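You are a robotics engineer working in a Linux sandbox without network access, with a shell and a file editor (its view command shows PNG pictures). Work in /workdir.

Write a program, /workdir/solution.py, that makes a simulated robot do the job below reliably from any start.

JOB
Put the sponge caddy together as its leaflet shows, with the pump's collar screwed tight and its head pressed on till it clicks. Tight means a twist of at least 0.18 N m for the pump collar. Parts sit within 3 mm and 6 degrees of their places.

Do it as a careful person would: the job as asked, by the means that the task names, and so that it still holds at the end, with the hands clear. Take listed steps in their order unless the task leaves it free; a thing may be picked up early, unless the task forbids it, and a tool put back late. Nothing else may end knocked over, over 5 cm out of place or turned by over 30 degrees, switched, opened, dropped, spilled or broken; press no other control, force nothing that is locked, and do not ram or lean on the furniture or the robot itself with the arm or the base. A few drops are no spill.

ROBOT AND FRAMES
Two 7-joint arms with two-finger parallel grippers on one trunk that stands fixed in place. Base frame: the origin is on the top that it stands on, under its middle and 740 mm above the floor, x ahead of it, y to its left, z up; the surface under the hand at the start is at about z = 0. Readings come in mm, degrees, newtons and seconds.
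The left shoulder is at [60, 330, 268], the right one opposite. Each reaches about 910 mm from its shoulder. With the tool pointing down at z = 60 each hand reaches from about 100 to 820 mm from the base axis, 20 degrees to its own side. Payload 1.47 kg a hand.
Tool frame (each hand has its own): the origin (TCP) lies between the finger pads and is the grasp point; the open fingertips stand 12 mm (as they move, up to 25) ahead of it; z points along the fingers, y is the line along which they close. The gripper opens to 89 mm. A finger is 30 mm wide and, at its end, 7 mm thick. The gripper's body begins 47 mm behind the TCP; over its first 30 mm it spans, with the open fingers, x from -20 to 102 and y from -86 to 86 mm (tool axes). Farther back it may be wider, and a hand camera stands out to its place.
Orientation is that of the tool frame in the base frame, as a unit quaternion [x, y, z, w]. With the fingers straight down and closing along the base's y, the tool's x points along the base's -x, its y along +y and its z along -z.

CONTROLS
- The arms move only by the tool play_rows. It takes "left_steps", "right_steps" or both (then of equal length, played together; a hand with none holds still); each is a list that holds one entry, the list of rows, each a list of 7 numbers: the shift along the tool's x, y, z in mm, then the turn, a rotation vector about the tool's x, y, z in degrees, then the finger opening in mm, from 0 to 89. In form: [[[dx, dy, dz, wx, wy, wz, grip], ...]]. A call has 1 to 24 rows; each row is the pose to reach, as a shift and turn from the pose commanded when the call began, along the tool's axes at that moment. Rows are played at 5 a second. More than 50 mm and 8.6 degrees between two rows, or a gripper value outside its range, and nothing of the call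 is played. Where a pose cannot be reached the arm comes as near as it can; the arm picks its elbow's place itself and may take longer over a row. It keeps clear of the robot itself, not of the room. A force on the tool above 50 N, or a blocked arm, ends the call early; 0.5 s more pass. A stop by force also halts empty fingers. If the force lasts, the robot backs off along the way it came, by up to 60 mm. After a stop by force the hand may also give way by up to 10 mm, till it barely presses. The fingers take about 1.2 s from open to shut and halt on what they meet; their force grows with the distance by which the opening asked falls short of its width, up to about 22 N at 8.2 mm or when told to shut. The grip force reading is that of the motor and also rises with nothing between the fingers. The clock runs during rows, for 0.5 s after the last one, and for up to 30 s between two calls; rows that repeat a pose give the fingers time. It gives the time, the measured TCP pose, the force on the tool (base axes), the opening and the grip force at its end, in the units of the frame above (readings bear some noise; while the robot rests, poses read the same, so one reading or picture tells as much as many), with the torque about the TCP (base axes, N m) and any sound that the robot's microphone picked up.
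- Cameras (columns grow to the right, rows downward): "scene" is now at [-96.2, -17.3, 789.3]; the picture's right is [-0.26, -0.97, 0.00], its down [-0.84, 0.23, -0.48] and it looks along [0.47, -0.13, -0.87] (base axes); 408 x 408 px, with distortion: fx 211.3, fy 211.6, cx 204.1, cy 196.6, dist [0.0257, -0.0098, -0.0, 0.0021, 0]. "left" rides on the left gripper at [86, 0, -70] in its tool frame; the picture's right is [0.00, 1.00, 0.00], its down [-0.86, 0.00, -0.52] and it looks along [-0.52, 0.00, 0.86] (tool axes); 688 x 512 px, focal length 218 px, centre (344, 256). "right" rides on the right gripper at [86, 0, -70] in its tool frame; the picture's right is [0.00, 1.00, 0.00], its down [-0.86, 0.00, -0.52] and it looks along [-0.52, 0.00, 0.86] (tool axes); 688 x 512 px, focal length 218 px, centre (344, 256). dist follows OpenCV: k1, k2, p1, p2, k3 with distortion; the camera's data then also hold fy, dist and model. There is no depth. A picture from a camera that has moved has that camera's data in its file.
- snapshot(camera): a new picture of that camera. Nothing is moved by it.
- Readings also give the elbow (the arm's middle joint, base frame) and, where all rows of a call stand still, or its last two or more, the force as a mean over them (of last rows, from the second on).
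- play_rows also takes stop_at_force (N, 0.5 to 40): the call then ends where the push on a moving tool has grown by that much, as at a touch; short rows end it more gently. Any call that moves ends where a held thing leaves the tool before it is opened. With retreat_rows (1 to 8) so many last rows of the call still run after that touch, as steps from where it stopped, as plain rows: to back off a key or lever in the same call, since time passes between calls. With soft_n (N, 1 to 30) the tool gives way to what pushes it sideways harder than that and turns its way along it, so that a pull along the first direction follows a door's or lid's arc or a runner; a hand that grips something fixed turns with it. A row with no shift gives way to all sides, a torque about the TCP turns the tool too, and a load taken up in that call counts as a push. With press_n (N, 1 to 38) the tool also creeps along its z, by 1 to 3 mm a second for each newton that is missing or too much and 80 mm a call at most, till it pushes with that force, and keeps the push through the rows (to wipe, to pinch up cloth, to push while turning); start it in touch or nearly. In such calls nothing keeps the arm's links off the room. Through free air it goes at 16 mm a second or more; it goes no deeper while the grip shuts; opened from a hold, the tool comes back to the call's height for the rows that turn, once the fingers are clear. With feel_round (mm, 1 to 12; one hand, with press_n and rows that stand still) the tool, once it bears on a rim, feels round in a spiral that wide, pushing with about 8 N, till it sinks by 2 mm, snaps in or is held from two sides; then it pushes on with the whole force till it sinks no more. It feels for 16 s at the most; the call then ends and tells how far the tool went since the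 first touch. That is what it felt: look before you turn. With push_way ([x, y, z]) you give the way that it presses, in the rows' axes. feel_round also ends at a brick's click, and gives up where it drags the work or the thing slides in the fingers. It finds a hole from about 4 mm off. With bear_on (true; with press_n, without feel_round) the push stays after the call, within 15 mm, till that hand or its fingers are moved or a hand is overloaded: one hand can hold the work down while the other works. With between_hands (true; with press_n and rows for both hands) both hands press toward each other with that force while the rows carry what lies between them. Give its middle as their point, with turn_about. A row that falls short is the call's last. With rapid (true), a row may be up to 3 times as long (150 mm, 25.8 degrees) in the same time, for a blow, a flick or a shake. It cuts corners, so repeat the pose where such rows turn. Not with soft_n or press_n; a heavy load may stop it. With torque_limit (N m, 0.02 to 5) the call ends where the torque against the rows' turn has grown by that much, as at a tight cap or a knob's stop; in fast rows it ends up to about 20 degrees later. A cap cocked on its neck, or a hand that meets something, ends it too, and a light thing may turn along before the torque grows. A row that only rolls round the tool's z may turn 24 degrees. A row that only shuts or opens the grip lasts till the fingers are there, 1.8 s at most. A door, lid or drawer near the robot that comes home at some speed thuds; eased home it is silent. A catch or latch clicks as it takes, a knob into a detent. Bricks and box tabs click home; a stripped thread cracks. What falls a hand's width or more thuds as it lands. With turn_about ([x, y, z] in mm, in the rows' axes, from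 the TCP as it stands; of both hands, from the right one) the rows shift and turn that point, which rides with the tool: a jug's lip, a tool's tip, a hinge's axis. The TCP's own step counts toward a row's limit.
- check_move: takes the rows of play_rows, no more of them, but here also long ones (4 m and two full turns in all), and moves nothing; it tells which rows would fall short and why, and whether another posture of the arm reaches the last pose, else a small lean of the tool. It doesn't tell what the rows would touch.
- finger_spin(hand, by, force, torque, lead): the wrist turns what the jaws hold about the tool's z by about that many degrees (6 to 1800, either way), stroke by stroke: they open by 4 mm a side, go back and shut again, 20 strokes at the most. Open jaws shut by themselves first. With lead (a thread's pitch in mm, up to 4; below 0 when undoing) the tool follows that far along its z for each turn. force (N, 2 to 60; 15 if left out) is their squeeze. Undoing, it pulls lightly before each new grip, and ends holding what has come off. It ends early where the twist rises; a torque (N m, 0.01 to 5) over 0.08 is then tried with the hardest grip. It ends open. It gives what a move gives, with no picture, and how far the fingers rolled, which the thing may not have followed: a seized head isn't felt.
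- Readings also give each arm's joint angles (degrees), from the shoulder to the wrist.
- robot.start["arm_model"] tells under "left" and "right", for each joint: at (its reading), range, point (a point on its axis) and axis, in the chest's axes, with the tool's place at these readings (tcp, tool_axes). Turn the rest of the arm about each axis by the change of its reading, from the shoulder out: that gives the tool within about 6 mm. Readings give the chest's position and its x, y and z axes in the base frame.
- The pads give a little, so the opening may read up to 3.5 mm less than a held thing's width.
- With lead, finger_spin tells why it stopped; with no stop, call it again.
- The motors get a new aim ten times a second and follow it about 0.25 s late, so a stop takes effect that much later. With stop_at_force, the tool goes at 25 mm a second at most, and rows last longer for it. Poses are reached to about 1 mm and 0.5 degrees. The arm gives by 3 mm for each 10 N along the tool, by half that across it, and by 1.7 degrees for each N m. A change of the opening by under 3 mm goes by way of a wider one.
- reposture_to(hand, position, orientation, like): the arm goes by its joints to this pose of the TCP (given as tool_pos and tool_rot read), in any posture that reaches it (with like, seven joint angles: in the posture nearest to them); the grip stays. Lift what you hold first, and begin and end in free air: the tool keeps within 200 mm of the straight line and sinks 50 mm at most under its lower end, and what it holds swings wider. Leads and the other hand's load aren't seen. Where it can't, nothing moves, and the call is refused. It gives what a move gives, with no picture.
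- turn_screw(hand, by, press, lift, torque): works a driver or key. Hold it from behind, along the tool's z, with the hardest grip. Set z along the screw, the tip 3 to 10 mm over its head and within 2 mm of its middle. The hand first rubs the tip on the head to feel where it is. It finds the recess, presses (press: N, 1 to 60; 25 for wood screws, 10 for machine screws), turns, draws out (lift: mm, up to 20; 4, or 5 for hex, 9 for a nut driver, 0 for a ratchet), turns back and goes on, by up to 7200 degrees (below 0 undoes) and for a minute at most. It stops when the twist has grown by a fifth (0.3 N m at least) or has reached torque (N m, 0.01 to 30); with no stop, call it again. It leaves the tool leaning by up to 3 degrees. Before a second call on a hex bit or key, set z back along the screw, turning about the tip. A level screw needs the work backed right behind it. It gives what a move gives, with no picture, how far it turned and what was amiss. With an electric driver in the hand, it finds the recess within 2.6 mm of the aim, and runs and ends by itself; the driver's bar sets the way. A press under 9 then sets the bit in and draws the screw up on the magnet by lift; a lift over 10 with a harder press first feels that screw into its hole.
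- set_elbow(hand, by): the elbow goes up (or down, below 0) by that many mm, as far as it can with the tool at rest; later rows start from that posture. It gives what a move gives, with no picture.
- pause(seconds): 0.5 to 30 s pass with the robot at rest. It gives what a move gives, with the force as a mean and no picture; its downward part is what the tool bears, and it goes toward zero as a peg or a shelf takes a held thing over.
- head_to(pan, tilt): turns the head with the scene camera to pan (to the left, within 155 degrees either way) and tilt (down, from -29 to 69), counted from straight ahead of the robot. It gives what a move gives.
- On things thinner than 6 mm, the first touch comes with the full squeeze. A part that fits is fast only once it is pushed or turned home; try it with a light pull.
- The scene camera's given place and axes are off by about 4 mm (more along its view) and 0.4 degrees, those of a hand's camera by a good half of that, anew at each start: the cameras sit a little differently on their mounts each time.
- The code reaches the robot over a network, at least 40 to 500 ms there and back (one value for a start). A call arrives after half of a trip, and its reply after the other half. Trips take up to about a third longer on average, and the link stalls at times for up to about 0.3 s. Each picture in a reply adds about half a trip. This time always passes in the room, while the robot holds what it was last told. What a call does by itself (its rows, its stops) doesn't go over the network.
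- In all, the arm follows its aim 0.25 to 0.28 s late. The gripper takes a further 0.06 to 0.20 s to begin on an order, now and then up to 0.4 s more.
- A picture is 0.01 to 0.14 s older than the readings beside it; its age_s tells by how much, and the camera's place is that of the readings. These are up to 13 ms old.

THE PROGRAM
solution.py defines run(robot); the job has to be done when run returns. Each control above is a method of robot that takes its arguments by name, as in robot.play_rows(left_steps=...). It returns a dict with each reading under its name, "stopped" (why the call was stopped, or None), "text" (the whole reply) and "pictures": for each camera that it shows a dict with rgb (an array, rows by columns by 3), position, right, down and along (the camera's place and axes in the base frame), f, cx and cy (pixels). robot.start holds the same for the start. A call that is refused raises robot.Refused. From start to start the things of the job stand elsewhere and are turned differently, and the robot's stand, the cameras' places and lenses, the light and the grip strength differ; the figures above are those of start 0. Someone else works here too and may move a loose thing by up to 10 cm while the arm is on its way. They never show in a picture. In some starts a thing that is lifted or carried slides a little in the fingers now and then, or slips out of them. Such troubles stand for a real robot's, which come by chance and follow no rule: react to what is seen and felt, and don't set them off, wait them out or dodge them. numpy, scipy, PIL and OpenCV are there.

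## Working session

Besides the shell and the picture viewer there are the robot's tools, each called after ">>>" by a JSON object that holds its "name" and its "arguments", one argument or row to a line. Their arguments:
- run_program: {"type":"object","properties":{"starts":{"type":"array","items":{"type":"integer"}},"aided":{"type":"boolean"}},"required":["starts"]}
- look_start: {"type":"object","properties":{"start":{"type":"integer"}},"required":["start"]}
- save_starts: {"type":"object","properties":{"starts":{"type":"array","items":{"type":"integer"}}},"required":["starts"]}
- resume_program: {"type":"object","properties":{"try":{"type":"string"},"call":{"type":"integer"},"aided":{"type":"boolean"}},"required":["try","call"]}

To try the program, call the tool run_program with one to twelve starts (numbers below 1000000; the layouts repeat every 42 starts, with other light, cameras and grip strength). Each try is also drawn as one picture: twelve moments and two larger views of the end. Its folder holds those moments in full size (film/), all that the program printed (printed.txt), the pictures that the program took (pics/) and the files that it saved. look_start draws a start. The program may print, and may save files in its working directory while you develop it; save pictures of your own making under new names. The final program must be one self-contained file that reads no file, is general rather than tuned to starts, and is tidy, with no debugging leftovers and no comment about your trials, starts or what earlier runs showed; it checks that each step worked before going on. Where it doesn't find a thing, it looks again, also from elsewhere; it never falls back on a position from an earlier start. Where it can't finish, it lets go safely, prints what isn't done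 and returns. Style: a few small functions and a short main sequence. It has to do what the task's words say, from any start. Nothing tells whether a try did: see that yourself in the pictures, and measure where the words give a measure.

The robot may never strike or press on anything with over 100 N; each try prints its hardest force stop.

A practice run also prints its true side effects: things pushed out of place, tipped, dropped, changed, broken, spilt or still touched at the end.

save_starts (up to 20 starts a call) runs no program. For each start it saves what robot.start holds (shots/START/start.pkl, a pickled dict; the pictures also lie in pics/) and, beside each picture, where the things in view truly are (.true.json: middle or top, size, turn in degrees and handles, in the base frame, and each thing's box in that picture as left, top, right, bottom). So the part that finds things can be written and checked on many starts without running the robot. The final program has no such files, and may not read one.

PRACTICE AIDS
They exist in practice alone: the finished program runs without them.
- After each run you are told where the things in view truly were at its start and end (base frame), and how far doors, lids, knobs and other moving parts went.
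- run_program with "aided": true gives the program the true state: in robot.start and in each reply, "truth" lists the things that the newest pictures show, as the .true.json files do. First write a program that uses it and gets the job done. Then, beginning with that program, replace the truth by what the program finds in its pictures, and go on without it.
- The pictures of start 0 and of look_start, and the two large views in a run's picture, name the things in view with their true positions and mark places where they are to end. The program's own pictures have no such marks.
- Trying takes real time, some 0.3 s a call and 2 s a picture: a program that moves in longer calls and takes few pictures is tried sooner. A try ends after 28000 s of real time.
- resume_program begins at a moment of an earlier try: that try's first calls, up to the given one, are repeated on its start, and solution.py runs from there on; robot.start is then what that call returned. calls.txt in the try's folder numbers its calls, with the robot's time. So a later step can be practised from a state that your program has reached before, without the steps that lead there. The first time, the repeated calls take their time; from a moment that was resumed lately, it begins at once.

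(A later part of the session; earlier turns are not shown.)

```bash
cd /workdir/dev; cat s8_main.py s4_scene.py
```

```text
# ---------------------------------------------------------------- the job

LEAFLET_STEPS = {  # for each part: what it goes into, its place there, the shifts to line it up at, and the push (N)
    "pan": ("base", (0, -22.3, 9), [(0, -89, 48), (0, -89, 1.4)], 4),
    "grid": ("base", (0, 0, 26), [32 * UP], 4),
    "divider": ("base", (22, 0, 30), [28 * UP], 4),
    "flask": ("base", (-81.5, 0, 8), [30 * UP], 4),
    "pump": ("flask", (0, 0, 22), [95 * UP, 36 * UP], 4),
    "collar": ("pump", (0, 0, 83), [54 * UP, 30 * UP], 4),
    "head": ("collar", (0, 0, 42.7), [16 * UP], 22),
    "pot": ("base", (81.5, 0, 8), [30 * UP], 4),
    "brush": ("pot", (0, 0, 4.3), [48 * UP], 4),
    "rail": ("base", (0, 40.6, 8), [32 * UP], 4)}
STEADYING = [Grip(pose((0, 0, 68), rot=downward(0, -tilt)) @ pose((0, 0, -12)), 56, abs(tilt - 55) / 10, True)
             for tilt in (55, 65, 48)]  # on the flask, from its side, with the camera under the hand
SITE = np.vstack([lattice(span(120, 20), span(56, 14), [3]), lattice(span(48, 16), np.arange(-185, -60, 15), [3])])
SCREWING = Grip(pose((0, 0, 129), rot=downward(0)), 34, 0, True)  # on the collar, from the flask's foot
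STROKE = 36  # how far the hand rolls to either side
TIGHT = 0.25  # N m
SCREWED_DOWN = (0, 0, 77)  # the tight collar's place on the pump


class Assembler(Fitter):
    """Follows the leaflet."""
    site = None

    def seat(self, name):
        parent, place, entries, push = LEAFLET_STEPS[name]
        return Seat(self.things[parent], [pose(place)], entries, push)

    def seat_cost(self, thing, seat):
        """How awkward the step is that sets the thing in its seat."""
        if thing.name in HOLDERS and not self.transfer(thing, seat):
            return np.inf
        screwing = self.screwing_ways(self.things["flask"].pose)[0] - 3 if thing.shape is COLLAR else 0
        return max(screwing, min([np.inf] + [cost for cost, *_ in self.fitting_grips(thing, seat, thing.grips)]))

    def reach_cost(self, thing, _):
        """How awkward it is to get at a part that still lies where it was."""
        if thing.moves or thing.name in HOLDERS:
            return 0
        planner, frames = self.planner([thing], self.loose(thing)), thing.shape.twins(thing.pose)
        costs = (grip.cost + way.cost - IN_THE_WAY * way.blockers.bit_count() for grip in thing.grips
                 for arm in self.arms for way in planner.grip_ways(arm, grip, frames, [40 * UP]))
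        return next((cost for cost in costs if cost < 5), np.inf)

    def rehearse(self, site, judge):
        """Goes through the steps in thought with the base at this pose; gives the worst one's cost and part."""
        kept, costs = {thing: dict(vars(thing)) for thing in self.things.values()}, {}
        self.things["base"].pose = site
        for name in LEAFLET_STEPS:
            thing, seat = self.things[name], self.seat(name)
            costs[thing] = judge(thing, seat)
            seat.receive(thing)
            if costs[thing] == np.inf:
                break
        for thing, state in kept.items():
            vars(thing).update(state)
        print("site", site[:2, 3].round(), yaw_of(site).round(), np.round(list(costs.values()), 1))  # dbg
        return max(costs.values()), max(costs, key=costs.get)

    def sites(self):
        """Other poses for the base with room for its drawer: within both arms' reach, free and near ones first."""
        base = self.things["base"]
        sites = (self.scene.mat @ pose(lattice(span(120, 20), span(240, 20), [0])[:, None], np.arange(0, 360, 20))).reshape(-1, 4, 4)
        marks = Terrain(self.scene, [base]).meets(apply(sites, SITE), 10, 0)
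        sites, marks = (values[marks & ~bits(self.loose()) == 0] for values in (sites, marks))
        reaches = norm(apply(sites, [(-81, 0, 0), (0, -230, 0), (81, 0, 0)])[:, None, :, :2]
                       - np.array([arm.chain.shoulder[None, :2] for arm in self.arms]))
        beyond = np.abs(reaches - reaches.clip(270, 640))
        costs = (beyond[..., 0].sum(1) + beyond[..., 1:].min(1).sum(1)) / 40 + [int(mark).bit_count() for mark in marks]
        costs += norm((sites - base.pose)[:, :3, 3]) / 400 + np.abs(yaw_of(inv(base.pose) @ sites)) / 200
        for _ in range(min(len(sites), 24)):
            best = sites[costs.argmin()]
            yield best
            costs += 9 * (norm(apply(sites, (100, 0, 0)) - apply(best, (100, 0, 0)))[:, 0] < 60)

    def choose_site(self):
        """Where the base is to stand: where it is, unless the job cannot be done well there."""
        base = self.things["base"]
        best, cost = base.pose, self.rehearse(base.pose, self.seat_cost)[0] - 1
        for site in self.sites() if cost > 2 else ():
            if self.transfer(base, on_table(site[None])) and (new_cost := self.rehearse(site, self.seat_cost)[0]) < cost:
                best, cost = site, new_cost
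            if cost < 2:
                break
        return best

    def prepare(self):
        """Sets aside what the caddy would put out of reach and moves the base if need be; tells whether all is ready."""
        base = self.things["base"]
        self.site = self.choose_site() if self.site is None else self.site
        if not any(arm.load for arm in self.arms):
            cost, thing = self.rehearse(self.site, self.reach_cost)
            if cost == np.inf and self.setbacks < 4:
                self.set_aside(thing, apply(self.site, SITE * (1.3, 1.3, 1)))
                return False
            if sum(apart(base.pose, self.site)) < 12:
                return True
        self.advance(base, on_table(self.site[None]))
        return False

    def screwing_ways(self, flask):
        """The best pair of ways: one hand to steady the flask at this pose, the other to turn the collar."""
        planner, pairs = self.planner([self.things[name] for name in ("flask", "pump", "collar")], self.loose()), []
        holds = [(way.cost + grip.cost, way) for grip in STEADYING for arm in self.arms
                 for way in planner.grip_ways(arm, grip, FLASK.twins(flask), [0 * UP])]
        for cost, hold in sorted(holds, key=lambda entry: entry[0]):
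            if pairs and cost > min(pairs, key=lambda entry: entry[0])[0] - 0.5:
                break
            arm = self.other(hold.arm)
            facing = np.degrees(np.arctan2(*hold.tools[0, 1::-1, 2]))
            tools = pose(flask[:3, 3], facing + np.array([0, -15, 15])) @ SCREWING.tool
            lines = tools[:, None] @ pose([(0, 0, -back) for back in (0, 35, BACK_OFF, 0, 0)], STROKE * np.array([0, 0, 0, 1, -1]))
            planner.idle[arm] = hold.arm.chain.balls(hold.postures[0])
            turns = planner.ways(arm, lines, merged(planner.terrain.meets_hand(lines, SCREWING.opening)))
            pairs += [(cost + turn.cost + 0.3 * turn.choice, hold, turn) for turn in turns]
        return min(pairs, key=lambda entry: entry[0], default=(np.inf, None, None))

    @staticmethod
    def screw(arm):
        """Turns the collar stroke by stroke until it stops at once, and bears the twist; tells whether it did.

        The grip is light, so that it slips before the thread can strip, and grows only after the thread's length."""
        middle = arm.tool
        for stroke in range(18):
            arm.move(middle @ pose(yaw=-STROKE))
            idle = arm.torque[2]
            arm.grip(SCREWING.width - 5 - max(0, stroke - 11))
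            if not arm.glide(middle @ pose((0, 0, 1.5), STROKE), torque_limit=TIGHT):
                arm.glide(arm.tool @ pose(yaw=4), hold=3)
            tight = abs(arm.torque[2] - idle) > TIGHT and yaw_of(inv(middle) @ arm.tool) < 0
            print("  stroke", round(arm.torque[2] - idle, 2), (inv(middle) @ arm.tool)[:3, 3].round(1), round(yaw_of(inv(middle) @ arm.tool)), arm.force, arm.width, arm.heard)  # dbg
            middle = shifted(middle, arm.force * (0.1, 0.1, 0))
            arm.grip(SCREWING.opening)
            if tight:
                break
        arm.move(middle)
        return tight

    def tighten(self):
        """Screws the collar down while the other hand keeps the flask from turning; tells whether it is tight."""
        flask, collar = self.things["flask"], self.things["collar"]
        _, hold, turn = self.screwing_ways(flask.pose)
        if not hold:
            raise Failed("the two hands do not both get to the flask")
        print("screw", hold.arm.name, hold.postures[0].round(), turn.postures[0].round(), hold.blockers)  # dbg
        if not self.make_room([hold, turn]) or not self.reach_for(flask, hold, STEADYING[0].opening):
            return False
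        try:
            hold.arm.grip(0)
            turn.tools = shifted(turn.tools, (collar.pose - turn.tools[0])[:3, 3] * (1, 1, 0))
            if not self.reach_for(collar, turn, SCREWING.opening, alone=False):
                return False
            tight = self.screw(turn.arm)
            self.withdraw(turn.arm, SCREWING.opening)
            self.park(turn.arm)
        finally:
            self.withdraw(hold.arm, STEADYING[0].opening)
        self.inspect(collar, Seat(self.things["pump"], [pose(SCREWED_DOWN)], [UP]), [hold.arm.picture()], 1.5)
        return tight

    def steps(self):
        """The leaflet's steps in their order, each with the action that is repeated until it is done."""
        for name in LEAFLET_STEPS:
            yield f"fit the {name}", partial(self.advance, self.things[name], self.seat(name))
            if name == "collar":
                yield "tighten the collar", self.tighten


def run(robot):
    cell = Assembler(robot)
    steps = dict(cell.steps())
    try:
        cell.get_bearings()
        cell.take_stock()
        cell.persist(cell.prepare)
        for name in list(steps):
            print("=====", name)  # dbg
            cell.persist(steps[name])
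            del steps[name]
        print("The caddy is put together.")
    except Exception as trouble:
        print(f"Stopped: {trouble}. Not done: {', '.join(steps)}.")
        import traceback; traceback.print_exc()  # dbg
    cell.stand_clear()


# ---------------------------------------------------------------- what is where

SEEN = 0.38  # the rating from which a thing counts as seen
CELL, CORNER, CELLS = 2.0, np.array([-450.0, -1000.0]), (700, 900)
FLOOR = lattice(*[low + CELL * (np.arange(count) + 0.5) for low, count in zip(CORNER, CELLS)], [0])
ROOM, COLUMNS = 1, {"left": 2, "right": 4}  # the marks of what is not a thing
# What to keep out of, measured from the work mat's middle: two walls, the next work place and its sloping board.
KEEP_OUT = [Box((402, 9e3), (-9e3, 9e3), (-1, 2000)), Box((-9e3, 9e3), (-9e3, -350), (-1, 2000)),
            Box((-220, 9e3), (500, 9e3), (-1, 200)),
            *[Box((176 + 0.56 * z, 9e3), (366, 9e3), (-1, z + 10)) for z in range(0, 270, 10)]]
WORK_AREA = Box((-400, 330), (-340, 480), (-1, 300))


@dataclass(eq=False)
class Thing:
    name: str
    shape: Shape
    pinches: list = ()
    pose: np.ndarray = None
    fitted: bool = False
    lost: bool = False  # its pose is then where it was last
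    moves: int = 0  # how often it has been set down
    seat: object = None  # where it is bound, or was last put
    number: int = 0
    contents: tuple = ()

    @property
    def bit(self):
        return 1 << self.number

    @property
    def middle(self):
        return apply(self.pose, self.shape.middle)[0]

    @property
    def upright(self):
        return self.pose[2, 2] > 0.99

    @cached_property
    def grips(self):
        return sorted((grip for pinch in self.pinches for grip in pinch.grips(self.shape)), key=lambda grip: grip.cost)

    def family(self):
        """The thing and all that stands in it."""
        return [self] + [member for thing in self.contents for member in thing.family()]

    def carry(self, move):
        for member in self.family():
            member.pose = move @ member.pose

    def place(self, frame):
        if self.pose is None:
            self.pose = frame
        self.carry(self.shape.twin(frame, self.pose) @ inv(self.pose))


def bits(things):
    return sum({thing.bit for thing in things})


def cells_of(points):
    index = ((points[..., :2] - CORNER) / CELL).astype(np.int32)
    return index[..., 0].clip(0, CELLS[0] - 1) * CELLS[1] + index[..., 1].clip(0, CELLS[1] - 1)


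def widened(image, reach):
    """Each cell takes the highest value within about reach mm."""
    steps = round(reach / CELL)
    square = cv2.dilate(image, np.ones((3, 3)), iterations=(steps + 1) // 2)
    return cv2.dilate(square, cv2.getStructuringElement(cv2.MORPH_CROSS, (3, 3)), iterations=steps // 2)


def coded(heights, number):
    """Heights with the number of what they belong to in their last five bits."""
    return (32 * np.ceil(np.maximum(heights, 0) * 2) + number).astype(np.float32)


class Scene:
    """The places of the things and the errors of the cameras, with one joint measure of doubt."""

    def __init__(self, arms, things, mat):
        self.arms, self.things, self.mat = arms, things, mat
        for number, thing in enumerate(things, 3):
            thing.number = number
        self.on_mat = apply(inv(mat), FLOOR)
        self.room = coded(np.max([box.z[1] * box.holds(self.on_mat) for box in KEEP_OUT], 0), 0)
        self.room[norm(FLOOR) < 48] = coded(2000, 0)  # the head's mast
        for number, arm in enumerate(arms, 1):
            self.room[norm((FLOOR - arm.chain.shoulder)[:, :2]) < 62] = coded(320, number)
        self.wide_room = widened(self.room.reshape(CELLS), 56).astype(np.int32)  # as far as the links always keep off

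    def known(self, but=()):
        return [thing for thing in self.things if thing.pose is not None and thing not in but]

    def heights(self, things):
        """The coded heights of the room with these things in it."""
        tops = self.room.copy()
        for thing in things:
            points = apply(thing.pose, thing.shape.skin)
            np.maximum.at(tops, cells_of(points), coded(points[:, 2] + 0.5, thing.number))
        return tops.reshape(CELLS)

    def looks(self, thing, views):
        return ((view, view.cover(self.known([thing]))) for view in views)

    def ground(self, others):
        """The axes of a lattice over the work area, and a test of points for lying on it but not on these things."""
        inside = WORK_AREA.holds(self.on_mat)
        free = inside & (cv2.erode(widened(self.heights(others), 10), np.ones((7, 7))).ravel() == 0)
        area = [np.arange(low, high, 5) for low, high in zip(FLOOR[inside].min(0)[:2], FLOOR[inside].max(0)[:2])]
        return area, lambda points: free[cells_of(points)]

    def on_ground(self, shape, rests, looks, others):
        """The best pose and its rating for each of the ways in which a shape can lie on the free table."""
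        starts = [guesses(shape, rest, looks, *self.ground(others)) for rest in rests]
        found = [polish(shape, improve(shape, frames, looks, 3 * FLAT)[0], looks) for frames in starts if len(frames)]
        return [(max(frame, frame @ pose(yaw=180), key=lambda option: support(shape, option, looks)), score)
                for frame, score in found]

    def on_things(self, thing, looks, others):
        """Likely poses on or against the other things near where the thing was last."""
        shape, heights = thing.shape, self.heights([other for other in others if other.shape is not RAIL])
        tops = cv2.erode(heights, np.ones((3, 3))).ravel() // 32 / 2
        near = (widened(heights, shape.size.max() / 2).ravel() > 0) & (norm((FLOOR - thing.middle)[:, :2]) < 220)

        def sunk(shape, frames):
            points = apply(frames, some(shape.hull, 100))
            return (tops[cells_of(points)] - points[..., 2]).max(-1)

        starts = tumbles(shape, looks, self.ground(others)[0], lambda points: near[cells_of(points)], sunk)
        for first in range(len(starts) // 8):
            frame = improve(shape, starts[first::6], looks, np.repeat([5, 10], 3))[0]
            frame = improve(shape, frame[None], looks, np.repeat([3, 5], 3))[0]
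            if abs(sunk(shape, frame)) < 6:
                yield frame

    def search(self, thing, views, rest):
        """Looks for the thing all over the table, standing like this."""
        others = self.known()
        for frame, score in self.on_ground(thing.shape, [rest], list(self.looks(thing, views)), others):
            print("search", thing.name, round(score, 2), frame[:3, 2:].T.round(1).tolist())  # dbg
            thing.pose = frame if score > SEEN else None

    def recover(self, thing, views, rests, hints, unsure):
        """Puts a lost thing where the views best show it, however it lies; tells how well they do, from 0 to 1.

        It is also looked for near the poses hints. The things unsure may have moved too."""
        shape, others, last = thing.shape, self.known([*thing.family(), *unsure]), thing.pose
        looks = [(view, view.cover(others)) for view in views]
        news = [(view.beside(others, apply(self.mat, MAT_OUTLINE)), cover) for view, cover in looks]
        tried = [(frame, 2 * FLAT, 0) for frame, _ in self.on_ground(shape, rests, news, others)]
        tried += [(improve(shape, np.array(hints), looks, np.full(6, reach))[0], np.ones(6), 0.02) for reach in (2, 5, 10) if len(hints)]
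        tried += [(frame, np.full(6, 3), 0.03) for frame in (self.on_things(thing, news, others) if shape.lies else ())]

        def judged(frame, spread, handicap):
            thing.place(frame)
            fit = measure({thing: looks}, {thing: (spread, pose(thing.middle))}, (3, 2, 1.5, 1, 0.7, 0.5))
            scores = [rate(shape, thing.pose[None], seen)[0][0] for seen in (looks, news)]
            turned_over = thing.pose[2, :3] @ last[2, :3] < 0.5
            print("   ", thing.name, f"{(2 * fit + sum(scores)) / 4 - handicap - 0.03 * turned_over:.2f} fit {fit:.2f}", np.round(scores, 2), handicap, thing.middle.round(), thing.pose[:3, 2].round(2))  # dbg
            return (2 * fit + sum(scores)) / 4 - handicap - 0.03 * turned_over, thing.pose, spread, handicap

        found = sorted((judged(*entry) for entry in tried), key=lambda entry: -entry[0])
        end_for_end = pose(shape.middle, rot=spin(X, 180)) @ pose(-shape.middle)
        found += [judged(improve(shape, (frame @ end_for_end)[None], looks, 3 * spread)[0], spread, handicap)
                  for _, frame, spread, handicap in found[:3]]
        merit, frame, *_ = max([(0, last), *found], key=lambda entry: entry[0])
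        thing.place(frame if merit > SEEN else last)
        return merit

    def track(self, thing, views, spread, basis=None, near=False):
        """Measures the thing where it is; false if the views show that it is not there.

        It should be off by no more than spread, along and about the axes of basis. Unless it can only be near,
        a pose farther off is taken if it fits much better."""
        looks, expected, found = list(self.looks(thing, views)), thing.pose, []
        basis = pose(thing.middle) if basis is None else basis
        worth = rate(thing.shape, expected[None], looks)[1][0]
        print("  track", thing.name, f"worth {worth:.2f}", end=" ")  # dbg
        if worth < 0.15:
            print()  # dbg
            return True
        for scale, handicap in [(0, 1), (2, 1.25), (6, 1.35)][:1 if near else 3]:
            if not found or worth > 0.3 and max(fit for fit, _ in found) < 0.72 / handicap:
                thing.place(improve(thing.shape, expected[None], looks, scale * spread, basis)[0] if scale else expected)
                fit = measure({thing: looks}, {thing: (max(scale, 1) * spread, basis)}, (1.5, 1, 0.7, 0.5, 0.5))
                found.append((fit / handicap, thing.pose))
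        fit, frame = max(found, key=lambda entry: entry[0])
        score = rate(thing.shape, frame[None], looks)[0][0] * (worth + 0.1) / worth
        self.last = fit, score, [entry[0] for entry in found]  # dbg
        print(np.round([entry[0] for entry in found], 2), f"score {score:.2f}", (inv(basis) @ frame @ inv(expected) @ basis)[:3, 3].round(1), rotvec((inv(basis) @ frame @ inv(expected) @ basis)[:3, :3]).round(1), "" if score + fit > 2 * SEEN else "UNSEEN")  # dbg
        seen = score + fit > 2 * SEEN
        thing.place(frame if seen else expected)
        return seen

    def calibrate(self, views):
        """Measures the cameras' errors together with the places of the things."""
        things = [thing for thing in self.known() if thing.shape not in (LEAFLET, TRAY)]
        for reaches in (np.geomspace(9, 4, 10), np.geomspace(4, 1.5, 10), np.geomspace(1.5, 0.5, 6)):
            doubts = {thing: (4 * FLAT + (0, 0, 0, 1, 1, 0) * np.array(thing.pose[2, 3] > 1), thing.pose) for thing in things}
            doubts.update({arm.camera: (np.repeat([3, 0.3], 3), None) for arm in self.arms})
            fit = measure({thing: self.looks(thing, views) for thing in things}, doubts, reaches)
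            print("calibrated", round(fit, 2), [arm.camera.error.round(2).tolist() for arm in self.arms])  # dbg


def measure(looks, doubts, reaches):
    """Moves things and corrects cameras till the edges fit the looks at each thing; tells how well, from 0 to 1.

    doubts: how far each may be off, along and about the axes of a pose. reaches: how far edges are sought, by rounds."""
    edges = [(thing, view, *visible_edges(thing.shape, thing.pose, view, cover))
             for thing in looks for view, cover in looks[thing]]
    slots = {member: 6 * number + np.arange(6) for number, member in enumerate(doubts)}
    firmness = np.concatenate([spread for spread, _ in doubts.values()]) ** -2.0
    moved = np.zeros(len(firmness))
    for reach in reaches:
        certainty, pull, fits = np.diag(firmness), -firmness * moved, [np.zeros(10)]
        for thing, view, points, ways in (entry for entry in edges if len(entry[2]) > 10):
            points, ahead = apply(thing.pose, points), apply(thing.pose, points + ways)
            normals = unit((view.project(ahead) - view.project(points))[:, ::-1] * (1, -1))
            offsets, weights, fit = edge_misfit(view, points, normals, reach)
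            slopes, used = pixel_slopes(view, points, normals, doubts[thing][1]), slots[thing]
            if view.camera in slots:
                slopes = np.hstack([slopes, -pixel_slopes(view, points, normals, view.frame)])
                used = np.append(used, slots[view.camera])
            certainty[np.ix_(used, used)] += slopes.T @ (slopes * weights[:, None])
            pull[used] += slopes.T @ (weights * offsets)
            fits.append(fit)
        steps = np.linalg.solve(certainty, pull)
        moved += steps
        for member, (_, basis) in doubts.items():
            if member in looks:
                member.place(nudged(member.pose, steps[slots[member]], basis))
            else:
                member.error += steps[slots[member]]
    return np.concatenate(fits).mean()


def edge_misfit(view, points, normals, reach):
    """How many pixels off each edge point is, how much that counts, and how well it fits, from 0 to 1."""
    scale = view.focal / np.median(apply(inv(view.frame), points)[:, 2])
    reach, blur = min(1 + reach * scale, 9), 0.25 + 0.25 * scale
    offsets, clearness = edge_offsets(view, points, normals, reach)
    weights = np.square(clearness / (1 + np.square(offsets / (0.35 * reach))))
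    return offsets, weights * 30 / (30 + weights.sum()) / blur ** 2, clearness * np.exp(-0.5 * np.square(offsets / blur))
```

```bash
cd /workdir/dev; cat t31.py; echo -----; cat t35.py | head -60; echo ----; cat off.py; echo ---; cat offall.sh; cat p7.py; cat mk.sh final.sh
```

```text
"""offline: part lies somewhere in some rest after a drop; can it be fitted?  args: seed count [part] [-v]"""
import sys
from off import *
import off
def trial(s,name,ri,rng,verbose=False):
    off._S[0]=s;f=F2(s);f.s=s;f.held={};buf=io.StringIO();t=time.time();res='ok'
    cell=Assembler(f)
    with contextlib.redirect_stdout(buf):
        cell.get_bearings();cell.take_stock()
        site=pickle.load(open(f'/tmp/site{s}.pkl','rb')) if os.path.exists(f'/tmp/site{s}.pkl') else None
        if site is None:
            cell.persist(cell.prepare);cell.persist(partial(cell.advance,cell.things['pan'],cell.seat('pan')))
            site={n:t_.pose for n,t_ in cell.things.items()};pickle.dump(site,open(f'/tmp/site{s}.pkl','wb'))
            return trial(s,name,ri,rng,verbose)
        for n,p in site.items(): cell.things[n].pose=p
        for n in LEAFLET_STEPS:
            if n==name: break
            cell.seat(n).receive(cell.things[n])
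        th=cell.things[name];a,b=th.middle,cell.things['base'].middle
        if name=='pan': a=apply(layout(s)['pan'],PAN.middle)[0]
        tops=widened(cell.scene.heights(cell.scene.known([th])),2).ravel()
        for _ in range(2000):
            p=(a+rng.uniform()*(b-a)+rng.normal(size=3)*45)*(1,1,0);rest=th.shape.rests[ri]
            fr=pose(p,rng.uniform(0,360))@shifted(rest,-apply(rest,th.shape.middle)[0]*(1,1,0))
            if not tops[cells_of(apply(fr,th.shape.hull))].any(): break
        th.pose=fr;th.seat=cell.seat(name)
        for arm in cell.arms: cell.park(arm)
    buf=io.StringIO()
    try:
        with contextlib.redirect_stdout(buf):
            cell.persist(partial(cell.advance,th,cell.seat(name)))
    except Failed as e: res='FAILED '+str(e)
    except Exception: res='CRASH '+' | '.join(l.strip() for l in traceback.format_exc().split('\n') if l.startswith('  File') or 'Error' in l)[-260:]
    L=buf.getvalue().split('\n')
    if verbose: print('\n'.join(l for l in L if l.strip() and not l.startswith(('    settle','gripped','insert'))))
    ev=[l.split()[1]+('T' if ' table ' in l else '')+':'+l.split('cost ')[1].split()[0] if l.startswith('plan') else '!'+l[:-14][-22:] for l in L if l.startswith('plan') or 'trying again' in l]
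    gap=CELL*cv2.distanceTransform(np.uint8(tops==0).reshape(CELLS),cv2.DIST_L2,5).ravel()[cells_of(apply(fr,th.shape.hull))].min()
    print(name,ri,f'L{s}',res,f'{time.time()-t:.0f}s',apply(fr,th.shape.middle)[0,:2].round(),f'gap {gap:.0f}',' '.join(ev[:9]),flush=True)
if __name__=='__main__':
    v='-v' in sys.argv;A=[a for a in sys.argv[1:] if a!='-v']
    cases=[(n,i) for n in LEAFLET_STEPS for i in range(len(make_things()[n].shape.rests)) if not(i==0 and n in HOLDERS)]
    for seed in map(int,A[0].split(',')):
        for k,(n,i) in enumerate(cases):
            if len(A)>1 and not(n in A[1:] or f'{n}{i}' in A[1:]): continue
            print(seed,end=' ');trial([16,18,19,21,22,23,7,12][(seed+k)%8],n,i,np.random.default_rng(seed*100+k),v)
-----
"""map at first failure: t35.py seed partN"""
import t31
from t31 import *
def dump(cell,th,fn='/workdir/dev/a.png'):
    tops=cell.scene.heights(cell.scene.known())//32/2
    im=cv2.applyColorMap(np.uint8(np.clip(tops*1.6,0,255)),cv2.COLORMAP_TURBO);im[tops==0]=235
    for p in apply(th.pose,th.shape.skin): im.reshape(-1,3)[cells_of(p)]=(255,0,255)
    im=im[200:600,170:700][::-1,::-1];cv2.imwrite(fn,cv2.resize(im,None,fx=2,fy=2,interpolation=cv2.INTER_NEAREST))
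_sa=Fitter.set_aside
N=[int(sys.argv[3]) if len(sys.argv)>3 else 0]
def sa(self,thing,avoid,depth=0):
    N[0]-=1
    if N[0]<0:
        dump(self,thing);P=lambda *a: print(*a,file=sys.stderr)
        P('base',self.things['base'].pose[:2,3].round(),yaw_of(self.things['base'].pose).round())
        goal=self.seat(thing.name)
        planner=self.planner(thing.family(),self.loose(thing))
        P('takes',[(g.width,round(g.cost,1),a.name[0],round(w.cost,1),round(np.degrees(np.arccos(-w.tools[0,2,2].clip(-1,1))))) for g in thing.grips for a in self.arms for w in planner.grip_ways(a,g,thing.shape.twins(thing.pose),[40*UP],fold=True)[:1]][:30])
        for seat in self.free_seats(thing,NOWHERE):
            frames=seat.frames(thing.shape)
            grips=[grip for grip in thing.grips if over_table(grip,thing.shape.twins(frames[0])).any()]
            on=self.fitting_grips(thing,goal,grips)
            P(len(grips),[(round(c,1),a.name[0],g.width,g.tool[:3,3].round().tolist(),len(planner.grip_ways(a,g,frames,[40*UP]))) for c,a,g in on])
        os._exit(0)
    return _sa(self,thing,avoid,depth)
Fitter.set_aside=sa
cases=[(n,i) for n in LEAFLET_STEPS for i in range(len(make_things()[n].shape.rests)) if not(i==0 and n in HOLDERS)]
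seed=int(sys.argv[1])
for k,(n,i) in enumerate(cases):
    if f'{n}{i}'==sys.argv[2]: trial([16,18,19,21,22,23,7,12][(seed+k)%8],n,i,np.random.default_rng(seed*100+k),True)
----
"""whole job on the kinematic stand-in with perfect sight"""
import os
os.environ['OMP_NUM_THREADS']=os.environ['OPENBLAS_NUM_THREADS']='1'
import dv
from fake import *
import io,contextlib,traceback
class F2(Fake):
    want=30
    def play_rows(s,**kw):
        r=super().play_rows(**kw)
        for h in s.w:
            if s.w[h]==0: s.w[h]=s.held.setdefault(h,s.want)
            elif h+'_steps' in kw: s.held.pop(h,None)
        r=s.reply()
        if 'torque_limit' in kw: 
            for h in s.w: r[h+'_wrist_torque']=np.array([0,0,0.4])
        r['heard']='snap'
        return r
    def pause(s,**k): return s.reply()
Scene.track=lambda *a,**k: True
Arm.picture=lambda s: None
import dv as _dv
_S=[0]
find_mat_=lambda v: room(_S[0])
Cell.get_bearings.__globals__['find_mat']=find_mat_
Assembler.screw=staticmethod(lambda arm: True)
_take=Fitter.take
def take(self,thing,way,grip): self.left.robot.want=grip.width;return _take(self,thing,way,grip)
Fitter.take=take
def layout(s):
    TP=true_poses(s);M=room(s)
    TP.setdefault('pan',M@pose((-170,-230,0),30))
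    for p,(h,z) in HOLDERS.items(): TP.setdefault(h,shifted(TP[p],-z*UP))
    c=[(t['centre'],t['yaw']) for cam in('scene','left','right') for t in json.load(open(f'/workdir/shots/{s}/pics/000_{cam}.true.json'))['things'] if t['name']=='leaflet' and apply(inv(M),t['centre'])[0,1]<300]
    c=pose((*c[0][0][:2],0),c[0][1]) if c else M@pose((292,0,0),-90)
    TP['leaflet']=c@pose((0,-92,0))@LEAFLET.rests[1];TP['tray']=M@pose((-85,395,0))
    return TP
def stock(self):
    for n,f in layout(self.left.robot.s).items(): self.things[n].pose=f
Cell.take_stock=stock
def one(s,verbose=False):
    _S[0]=s;f=F2(s);f.s=s;f.held={};buf=io.StringIO();t=time.time();res='ok'
    try:
        with contextlib.redirect_stdout(buf): run(f)
    except Failed as e: res='FAILED '+str(e)
    except Exception: res='CRASH '+' | '.join(l.strip() for l in traceback.format_exc().split('\n') if l.startswith('  File') or 'Error' in l)[-260:]
    L=buf.getvalue().split('\n');open(f'/tmp/off_{s}.txt','w').write(buf.getvalue())
    if verbose: print('\n'.join(l for l in L if l.strip() and not l.startswith(('    settle','gripped','insert'))))
    step='';ev=['SITES%d'%sum(l.startswith('site') for l in L)]+['MOVED']*any(l.startswith('plan base') for l in L)
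    for l in L:
        if l.startswith('====='): step=l.split()[-1]
        elif l.startswith('plan') and ' table ' in l and 'base' not in l: ev.append(f'{step}>{l.split()[1]}')
        elif 'LIMIT' in l: ev.append(step+':LIMIT')
        elif 'trying again' in l: ev.append(step+':'+l[:-14][-28:])
        elif 'not done' in l.lower(): res=l
    costs=[float(l.split('cost ')[1].split()[0]) for l in L if l.startswith('plan')]
    print(s,res,step if res!='ok' else '',f'{time.time()-t:.0f}s',f.n,'maxcost',max(costs,default=0),' '.join(ev[:12]),flush=True)
if __name__=='__main__':
    v='-v' in sys.argv
    for s in [int(a) for a in sys.argv[1:] if a!='-v']: one(s,v)
---
cd /workdir/dev; L=${@:-$(seq 0 41)}; echo $L | xargs -n 3 -P 2 python3 off.py | sort -n | cut -c1-230
_SETS=[dict(pan=0.5,grid=1.0,flask=0.5),dict(pan=1.0,grid=0.5,divider=1.0),dict(base=0.5,pan=0.9,divider=0.5),dict(grid=0.8,flask=1.0,divider=0.3,brush=0.5,pot=0.5)]
cd /workdir/dev; cat s[0-9]_*.py $@ > ../solution.py
cd /workdir/dev; cat s[0-9]_*.py | grep -v '# dbg$' > ${1:-../solution.py}
```

```bash
cd /workdir; grep -h "refused" runs/0[23]*/printed.txt | sort | uniq -c | sort -rn | head -70
```

```text
      5    refused [ -16.  -40.    9.  147. -174.  -74.   84.] [ -14.  -41.   21.  145. -166.  -75.   93.] it found no way there; nothing moved
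      2 REF [ 46. -25. -44. 157. 155. -44. -37.] the right arm refused a move: it found no way there; nothing moved
      2    split the right arm refused a move: it found no way there; nothing moved
      2    split the left arm refused a move: it found no way there; nothing moved
      2    refused [ 70.  11.   4. 122.   7.  32. -25.] [ 77.  12.  -1. 122.  10.  32. -27.] t found no way there; nothing moved
      1 the left arm refused a move: it found no way there; nothing moved; trying again
      1 REF [ 30. -29. -30. 146. 118.  -6. -25.] the right arm refused a move: it found no way there; nothing moved
      1    refused [78. 31. -2. 63.  0. 86. 97.] [  77.   31.   -0.   63.   -0.   86. -123.] t found no way there; nothing moved
      1    refused [-93. -46.  51.  96. 160. -28. 174.] [ -67.  -53.   26.  143. -159.  -88.   44.] it found no way there; nothing moved
      1    refused [-76. -48.  39. 120.   1. -58. 103.] [ -67.  -53.   26.  143. -159.  -88.   44.] it found no way there; nothing moved
      1    refused [-66. -48.  30. 132. -81. -69.  72.] [ -67.  -53.   26.  143. -159.  -88.   44.] it found no way there; nothing moved
      1    refused [-51. -21.   1.  84.  -0. 117.   0.] [ 77.  12.  -1. 122.  10.  32. -27.] t found no way there; nothing moved
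      1    refused [-51. -21.   1.  84.   0. 117.  -0.] [ 72.  19.   0.  99.   0.  62. -99.] t found no way there; nothing moved
      1    refused [-42. -36.  22. 107.  18. 137.   9.] [ -67.  -53.   26.  143. -159.  -88.   44.] it found no way there; nothing moved
      1    refused [-22. -49.  35. 173.  32.  55. 104.] [ 46. -25. -44. 157. 155. -44. -37.]
      1    refused [-18. -38.   2. 158. -16.  85. 149.] [ -69.  -32.  -11.  156.   25.   67. -120.] it found no way there; nothing moved
      1    refused [-17. -39.  12. 112.   7. 108.  12.] [ 46. -25. -44. 157. 155. -44. -37.]
      1    refused [-14. -31.  24. 136. -87. -22.  60.] [ 74. -24.  -0. 134.   0.  70. 134.]
      1    refused [-10. -39.  14. 175.  73.   6.  59.] [ 46. -25. -44. 157. 155. -44. -37.]
      1    refused [-10. -37.   4. 120.  40.  79.   0.] [ 46. -25. -44. 157. 155. -44. -37.]
      1    refused [ 75.  31.   3.  64.  -2.  85. -12.] [  77.   31.   -0.   63.   -0.   86. -123.] t found no way there; nothing moved
      1    refused [ 75.  31.   2.  63.  -1.  86. -79.] [ 77.  26.   2.  73.  -1.  81. -94.] t found no way there; nothing moved
      1    refused [ 75.  31.   2.  63.  -1.  86. -79.] [ 76.  31.   2.  64.  -1.  85. -94.] t found no way there; nothing moved
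      1    refused [ 75.  31.   2.  63.  -1.  86. -79.] [ 76.  31.   2.  64.  -1.  85. -88.] t found no way there; nothing moved
      1    refused [ 75.  31.   2.  63.  -1.  86. -79.] [ 76.  31.   2.  63.  -1.  86. -94.] t found no way there; nothing moved
      1    refused [ 75.  31.   2.  63.  -1.  86. -79.] [ 76.  31.   2.  63.  -1.  86. -88.] t found no way there; nothing moved
      1    refused [ 75.  31.   2.  63.  -1.  86. -79.] [ 76.  31.   2.  63.  -1.  86. -83.] t found no way there; nothing moved
      1    refused [ 75.  31.   2.  63.  -1.  86. -79.] [ 76.  31.   2.  63.  -1.  85. -83.] t found no way there; nothing moved
      1    refused [ 75.  31.   2.  63.  -1.  86. -79.] [ 76.  30.   2.  66.  -1.  84. -83.] t found no way there; nothing moved
      1    refused [ 75.  31.   2.  63.  -1.  86. -79.] [ 76.  28.   2.  69.  -1.  83. -87.] t found no way there; nothing moved
      1    refused [ 75.  31.   2.  63.  -1.  86. -79.] [  79.   16.   -0.   91.   -0.   73. -121.] t found no way there; nothing moved
      1    refused [ 75.  31.   2.  63.  -1.  86. -79.] [  78.   20.    1.   83.   -0.   77. -109.] t found no way there; nothing moved
      1    refused [ 75.  31.   2.  63.  -1.  86. -79.] [  77.   31.   -0.   63.   -0.   86. -123.] t found no way there; nothing moved
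      1    refused [ 75.  31.   2.  63.  -1.  86. -79.] [  77.   31.    1.   65.   -0.   84. -110.] t found no way there; nothing moved
      1    refused [ 75.  31.   2.  63.  -1.  86. -79.] [  77.   31.    1.   63.   -0.   86. -110.] t found no way there; nothing moved
      1    refused [ 75.  31.   2.  63.  -1.  86. -79.] [  77.   31.    0.   66.   -0.   83. -123.] t found no way there; nothing moved
      1    refused [ 75.  31.   2.  63.  -1.  86. -79.] [  77.   23.    1.   77.   -1.   79. -100.] t found no way there; nothing moved
      1    refused [ 75.  31.   2.  63.  -1.  86. -79.] [  76.   31.    1.   65.   -1.   84. -101.] t found no way there; nothing moved
      1    refused [ 75.  31.   2.  63.  -1.  86. -79.] [  76.   31.    1.   63.   -1.   86. -101.] t found no way there; nothing moved
      1    refused [ 74.  31.   4.  63.  -2.  85. -67.] [ 76.  31.   2.  63.  -1.  86. -95.] t found no way there; nothing moved
      1    refused [ 74.  31.   4.  63.  -2.  85. -67.] [ 75.  31.   3.  63.  -1.  85. -87.] t found no way there; nothing moved
      1    refused [ 74.  31.   4.  63.  -2.  85. -67.] [  77.   31.   -0.   63.   -0.   86. -123.] t found no way there; nothing moved
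      1    refused [ 74.  31.   4.  63.  -2.  85. -67.] [  76.   31.    1.   63.   -1.   86. -106.] t found no way there; nothing moved
      1    refused [ 70.  11.   4. 122.   7.  32. -25.] [ 76.  13.  -2. 119.  16.  36. -47.] t found no way there; nothing moved
      1    refused [ 70.  11.   4. 122.   7.  32. -25.] [ 74.  13.   0. 120.  13.  35. -41.] t found no way there; nothing moved
      1    refused [ 70.  11.   4. 122.   7.  32. -25.] [ 73.  12.   1. 121.  11.  34. -36.] t found no way there; nothing moved
      1    refused [ 70.  11.   4. 122.   7.  32. -25.] [ 72.  12.   2. 121.  10.  34. -33.] t found no way there; nothing moved
      1    refused [ 70.  11.   4. 122.   7.  32. -25.] [ 71.  12.   4. 122.   8.  33. -27.] t found no way there; nothing moved
      1    refused [ 70.  11.   4. 122.   7.  32. -25.] [ 71.  12.   3. 122.   9.  33. -29.] t found no way there; nothing moved
      1    refused [ 67.  10.   1. 120.   8.  38. -24.] [ 77.  12.  -1. 122.  10.  32. -27.] t found no way there; nothing moved
      1    refused [ 63.  19.   9.  99.  -3.  63. -96.] [ 75.  17.   0. 101.   0.  61. -96.] t found no way there; nothing moved
      1    refused [ 63.  19.   9.  99.  -3.  63. -96.] [ 72.  18.   3. 101.  -1.  62. -96.] t found no way there; nothing moved
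      1    refused [ 63.  19.   9.  99.  -3.  63. -96.] [ 69.  18.   5. 100.  -2.  62. -96.] t found no way there; nothing moved
      1    refused [ 63.  19.   9.  99.  -3.  63. -96.] [ 67.  18.   6. 100.  -2.  62. -96.] t found no way there; nothing moved
      1    refused [ 63.  19.   9.  99.  -3.  63. -96.] [ 65.  18.   8.  99.  -2.  62. -96.] t found no way there; nothing moved
      1    refused [ 63.  19.   9.  99.  -3.  63. -96.] [ 64.  19.   8.  98.  -3.  63. -98.] t found no way there; nothing moved
      1    refused [ 63.  19.   9.  99.  -3.  63. -96.] [ 64.  18.   8.  99.  -3.  62. -96.] t found no way there; nothing moved
      1    refused [ 63.  19.   9.  99.  -3.  63. -96.] [  78.   15.    0.  104.    0.   61. -134.] t found no way there; nothing moved
      1    refused [ 63.  19.   9.  99.  -3.  63. -96.] [  74.   24.    0.   92.    0.   64. -117.] t found no way there; nothing moved
      1    refused [ 63.  19.   9.  99.  -3.  63. -96.] [  71.   22.    3.   94.   -1.   64. -111.] t found no way there; nothing moved
      1    refused [ 63.  19.   9.  99.  -3.  63. -96.] [  69.   21.    5.   96.   -2.   63. -107.] t found no way there; nothing moved
      1    refused [ 63.  19.   9.  99.  -3.  63. -96.] [  67.   20.    6.   97.   -2.   63. -104.] t found no way there; nothing moved
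      1    refused [ 63.  19.   9.  99.  -3.  63. -96.] [  65.   20.    8.   98.   -2.   63. -101.] t found no way there; nothing moved
      1    refused [ 63.   6.   3. 126.  -0.  48.  66.] [ -51.  -32.   21.  161. -165.  -50.  141.] it found no way there; nothing moved
      1    refused [ 62.  18.   8.  99.  -2.  64. -95.] [ 72.  19.   0.  99.   0.  62. -99.] t found no way there; nothing moved
      1    refused [ 60.  16.   5.  99.  -1.  65. -92.] [ 72.  19.   0.  99.   0.  62. -99.] t found no way there; nothing moved
      1    refused [ 59.   8.   1. 117.   8.  43. -23.] [ 77.  12.  -1. 122.  10.  32. -27.] t found no way there; nothing moved
      1    refused [ 53.  14.   4.  98.  -1.  69. -87.] [ 72.  19.   0.  99.   0.  62. -99.] t found no way there; nothing moved
      1    refused [ 44.   4.   1. 113.   7.  53. -20.] [ 77.  12.  -1. 122.  10.  32. -27.] t found no way there; nothing moved
      1    refused [ 42. -28. -20. 161. 140. -37.   1.] [-20. -29.   0. 107.  -0. 103. -20.]
```

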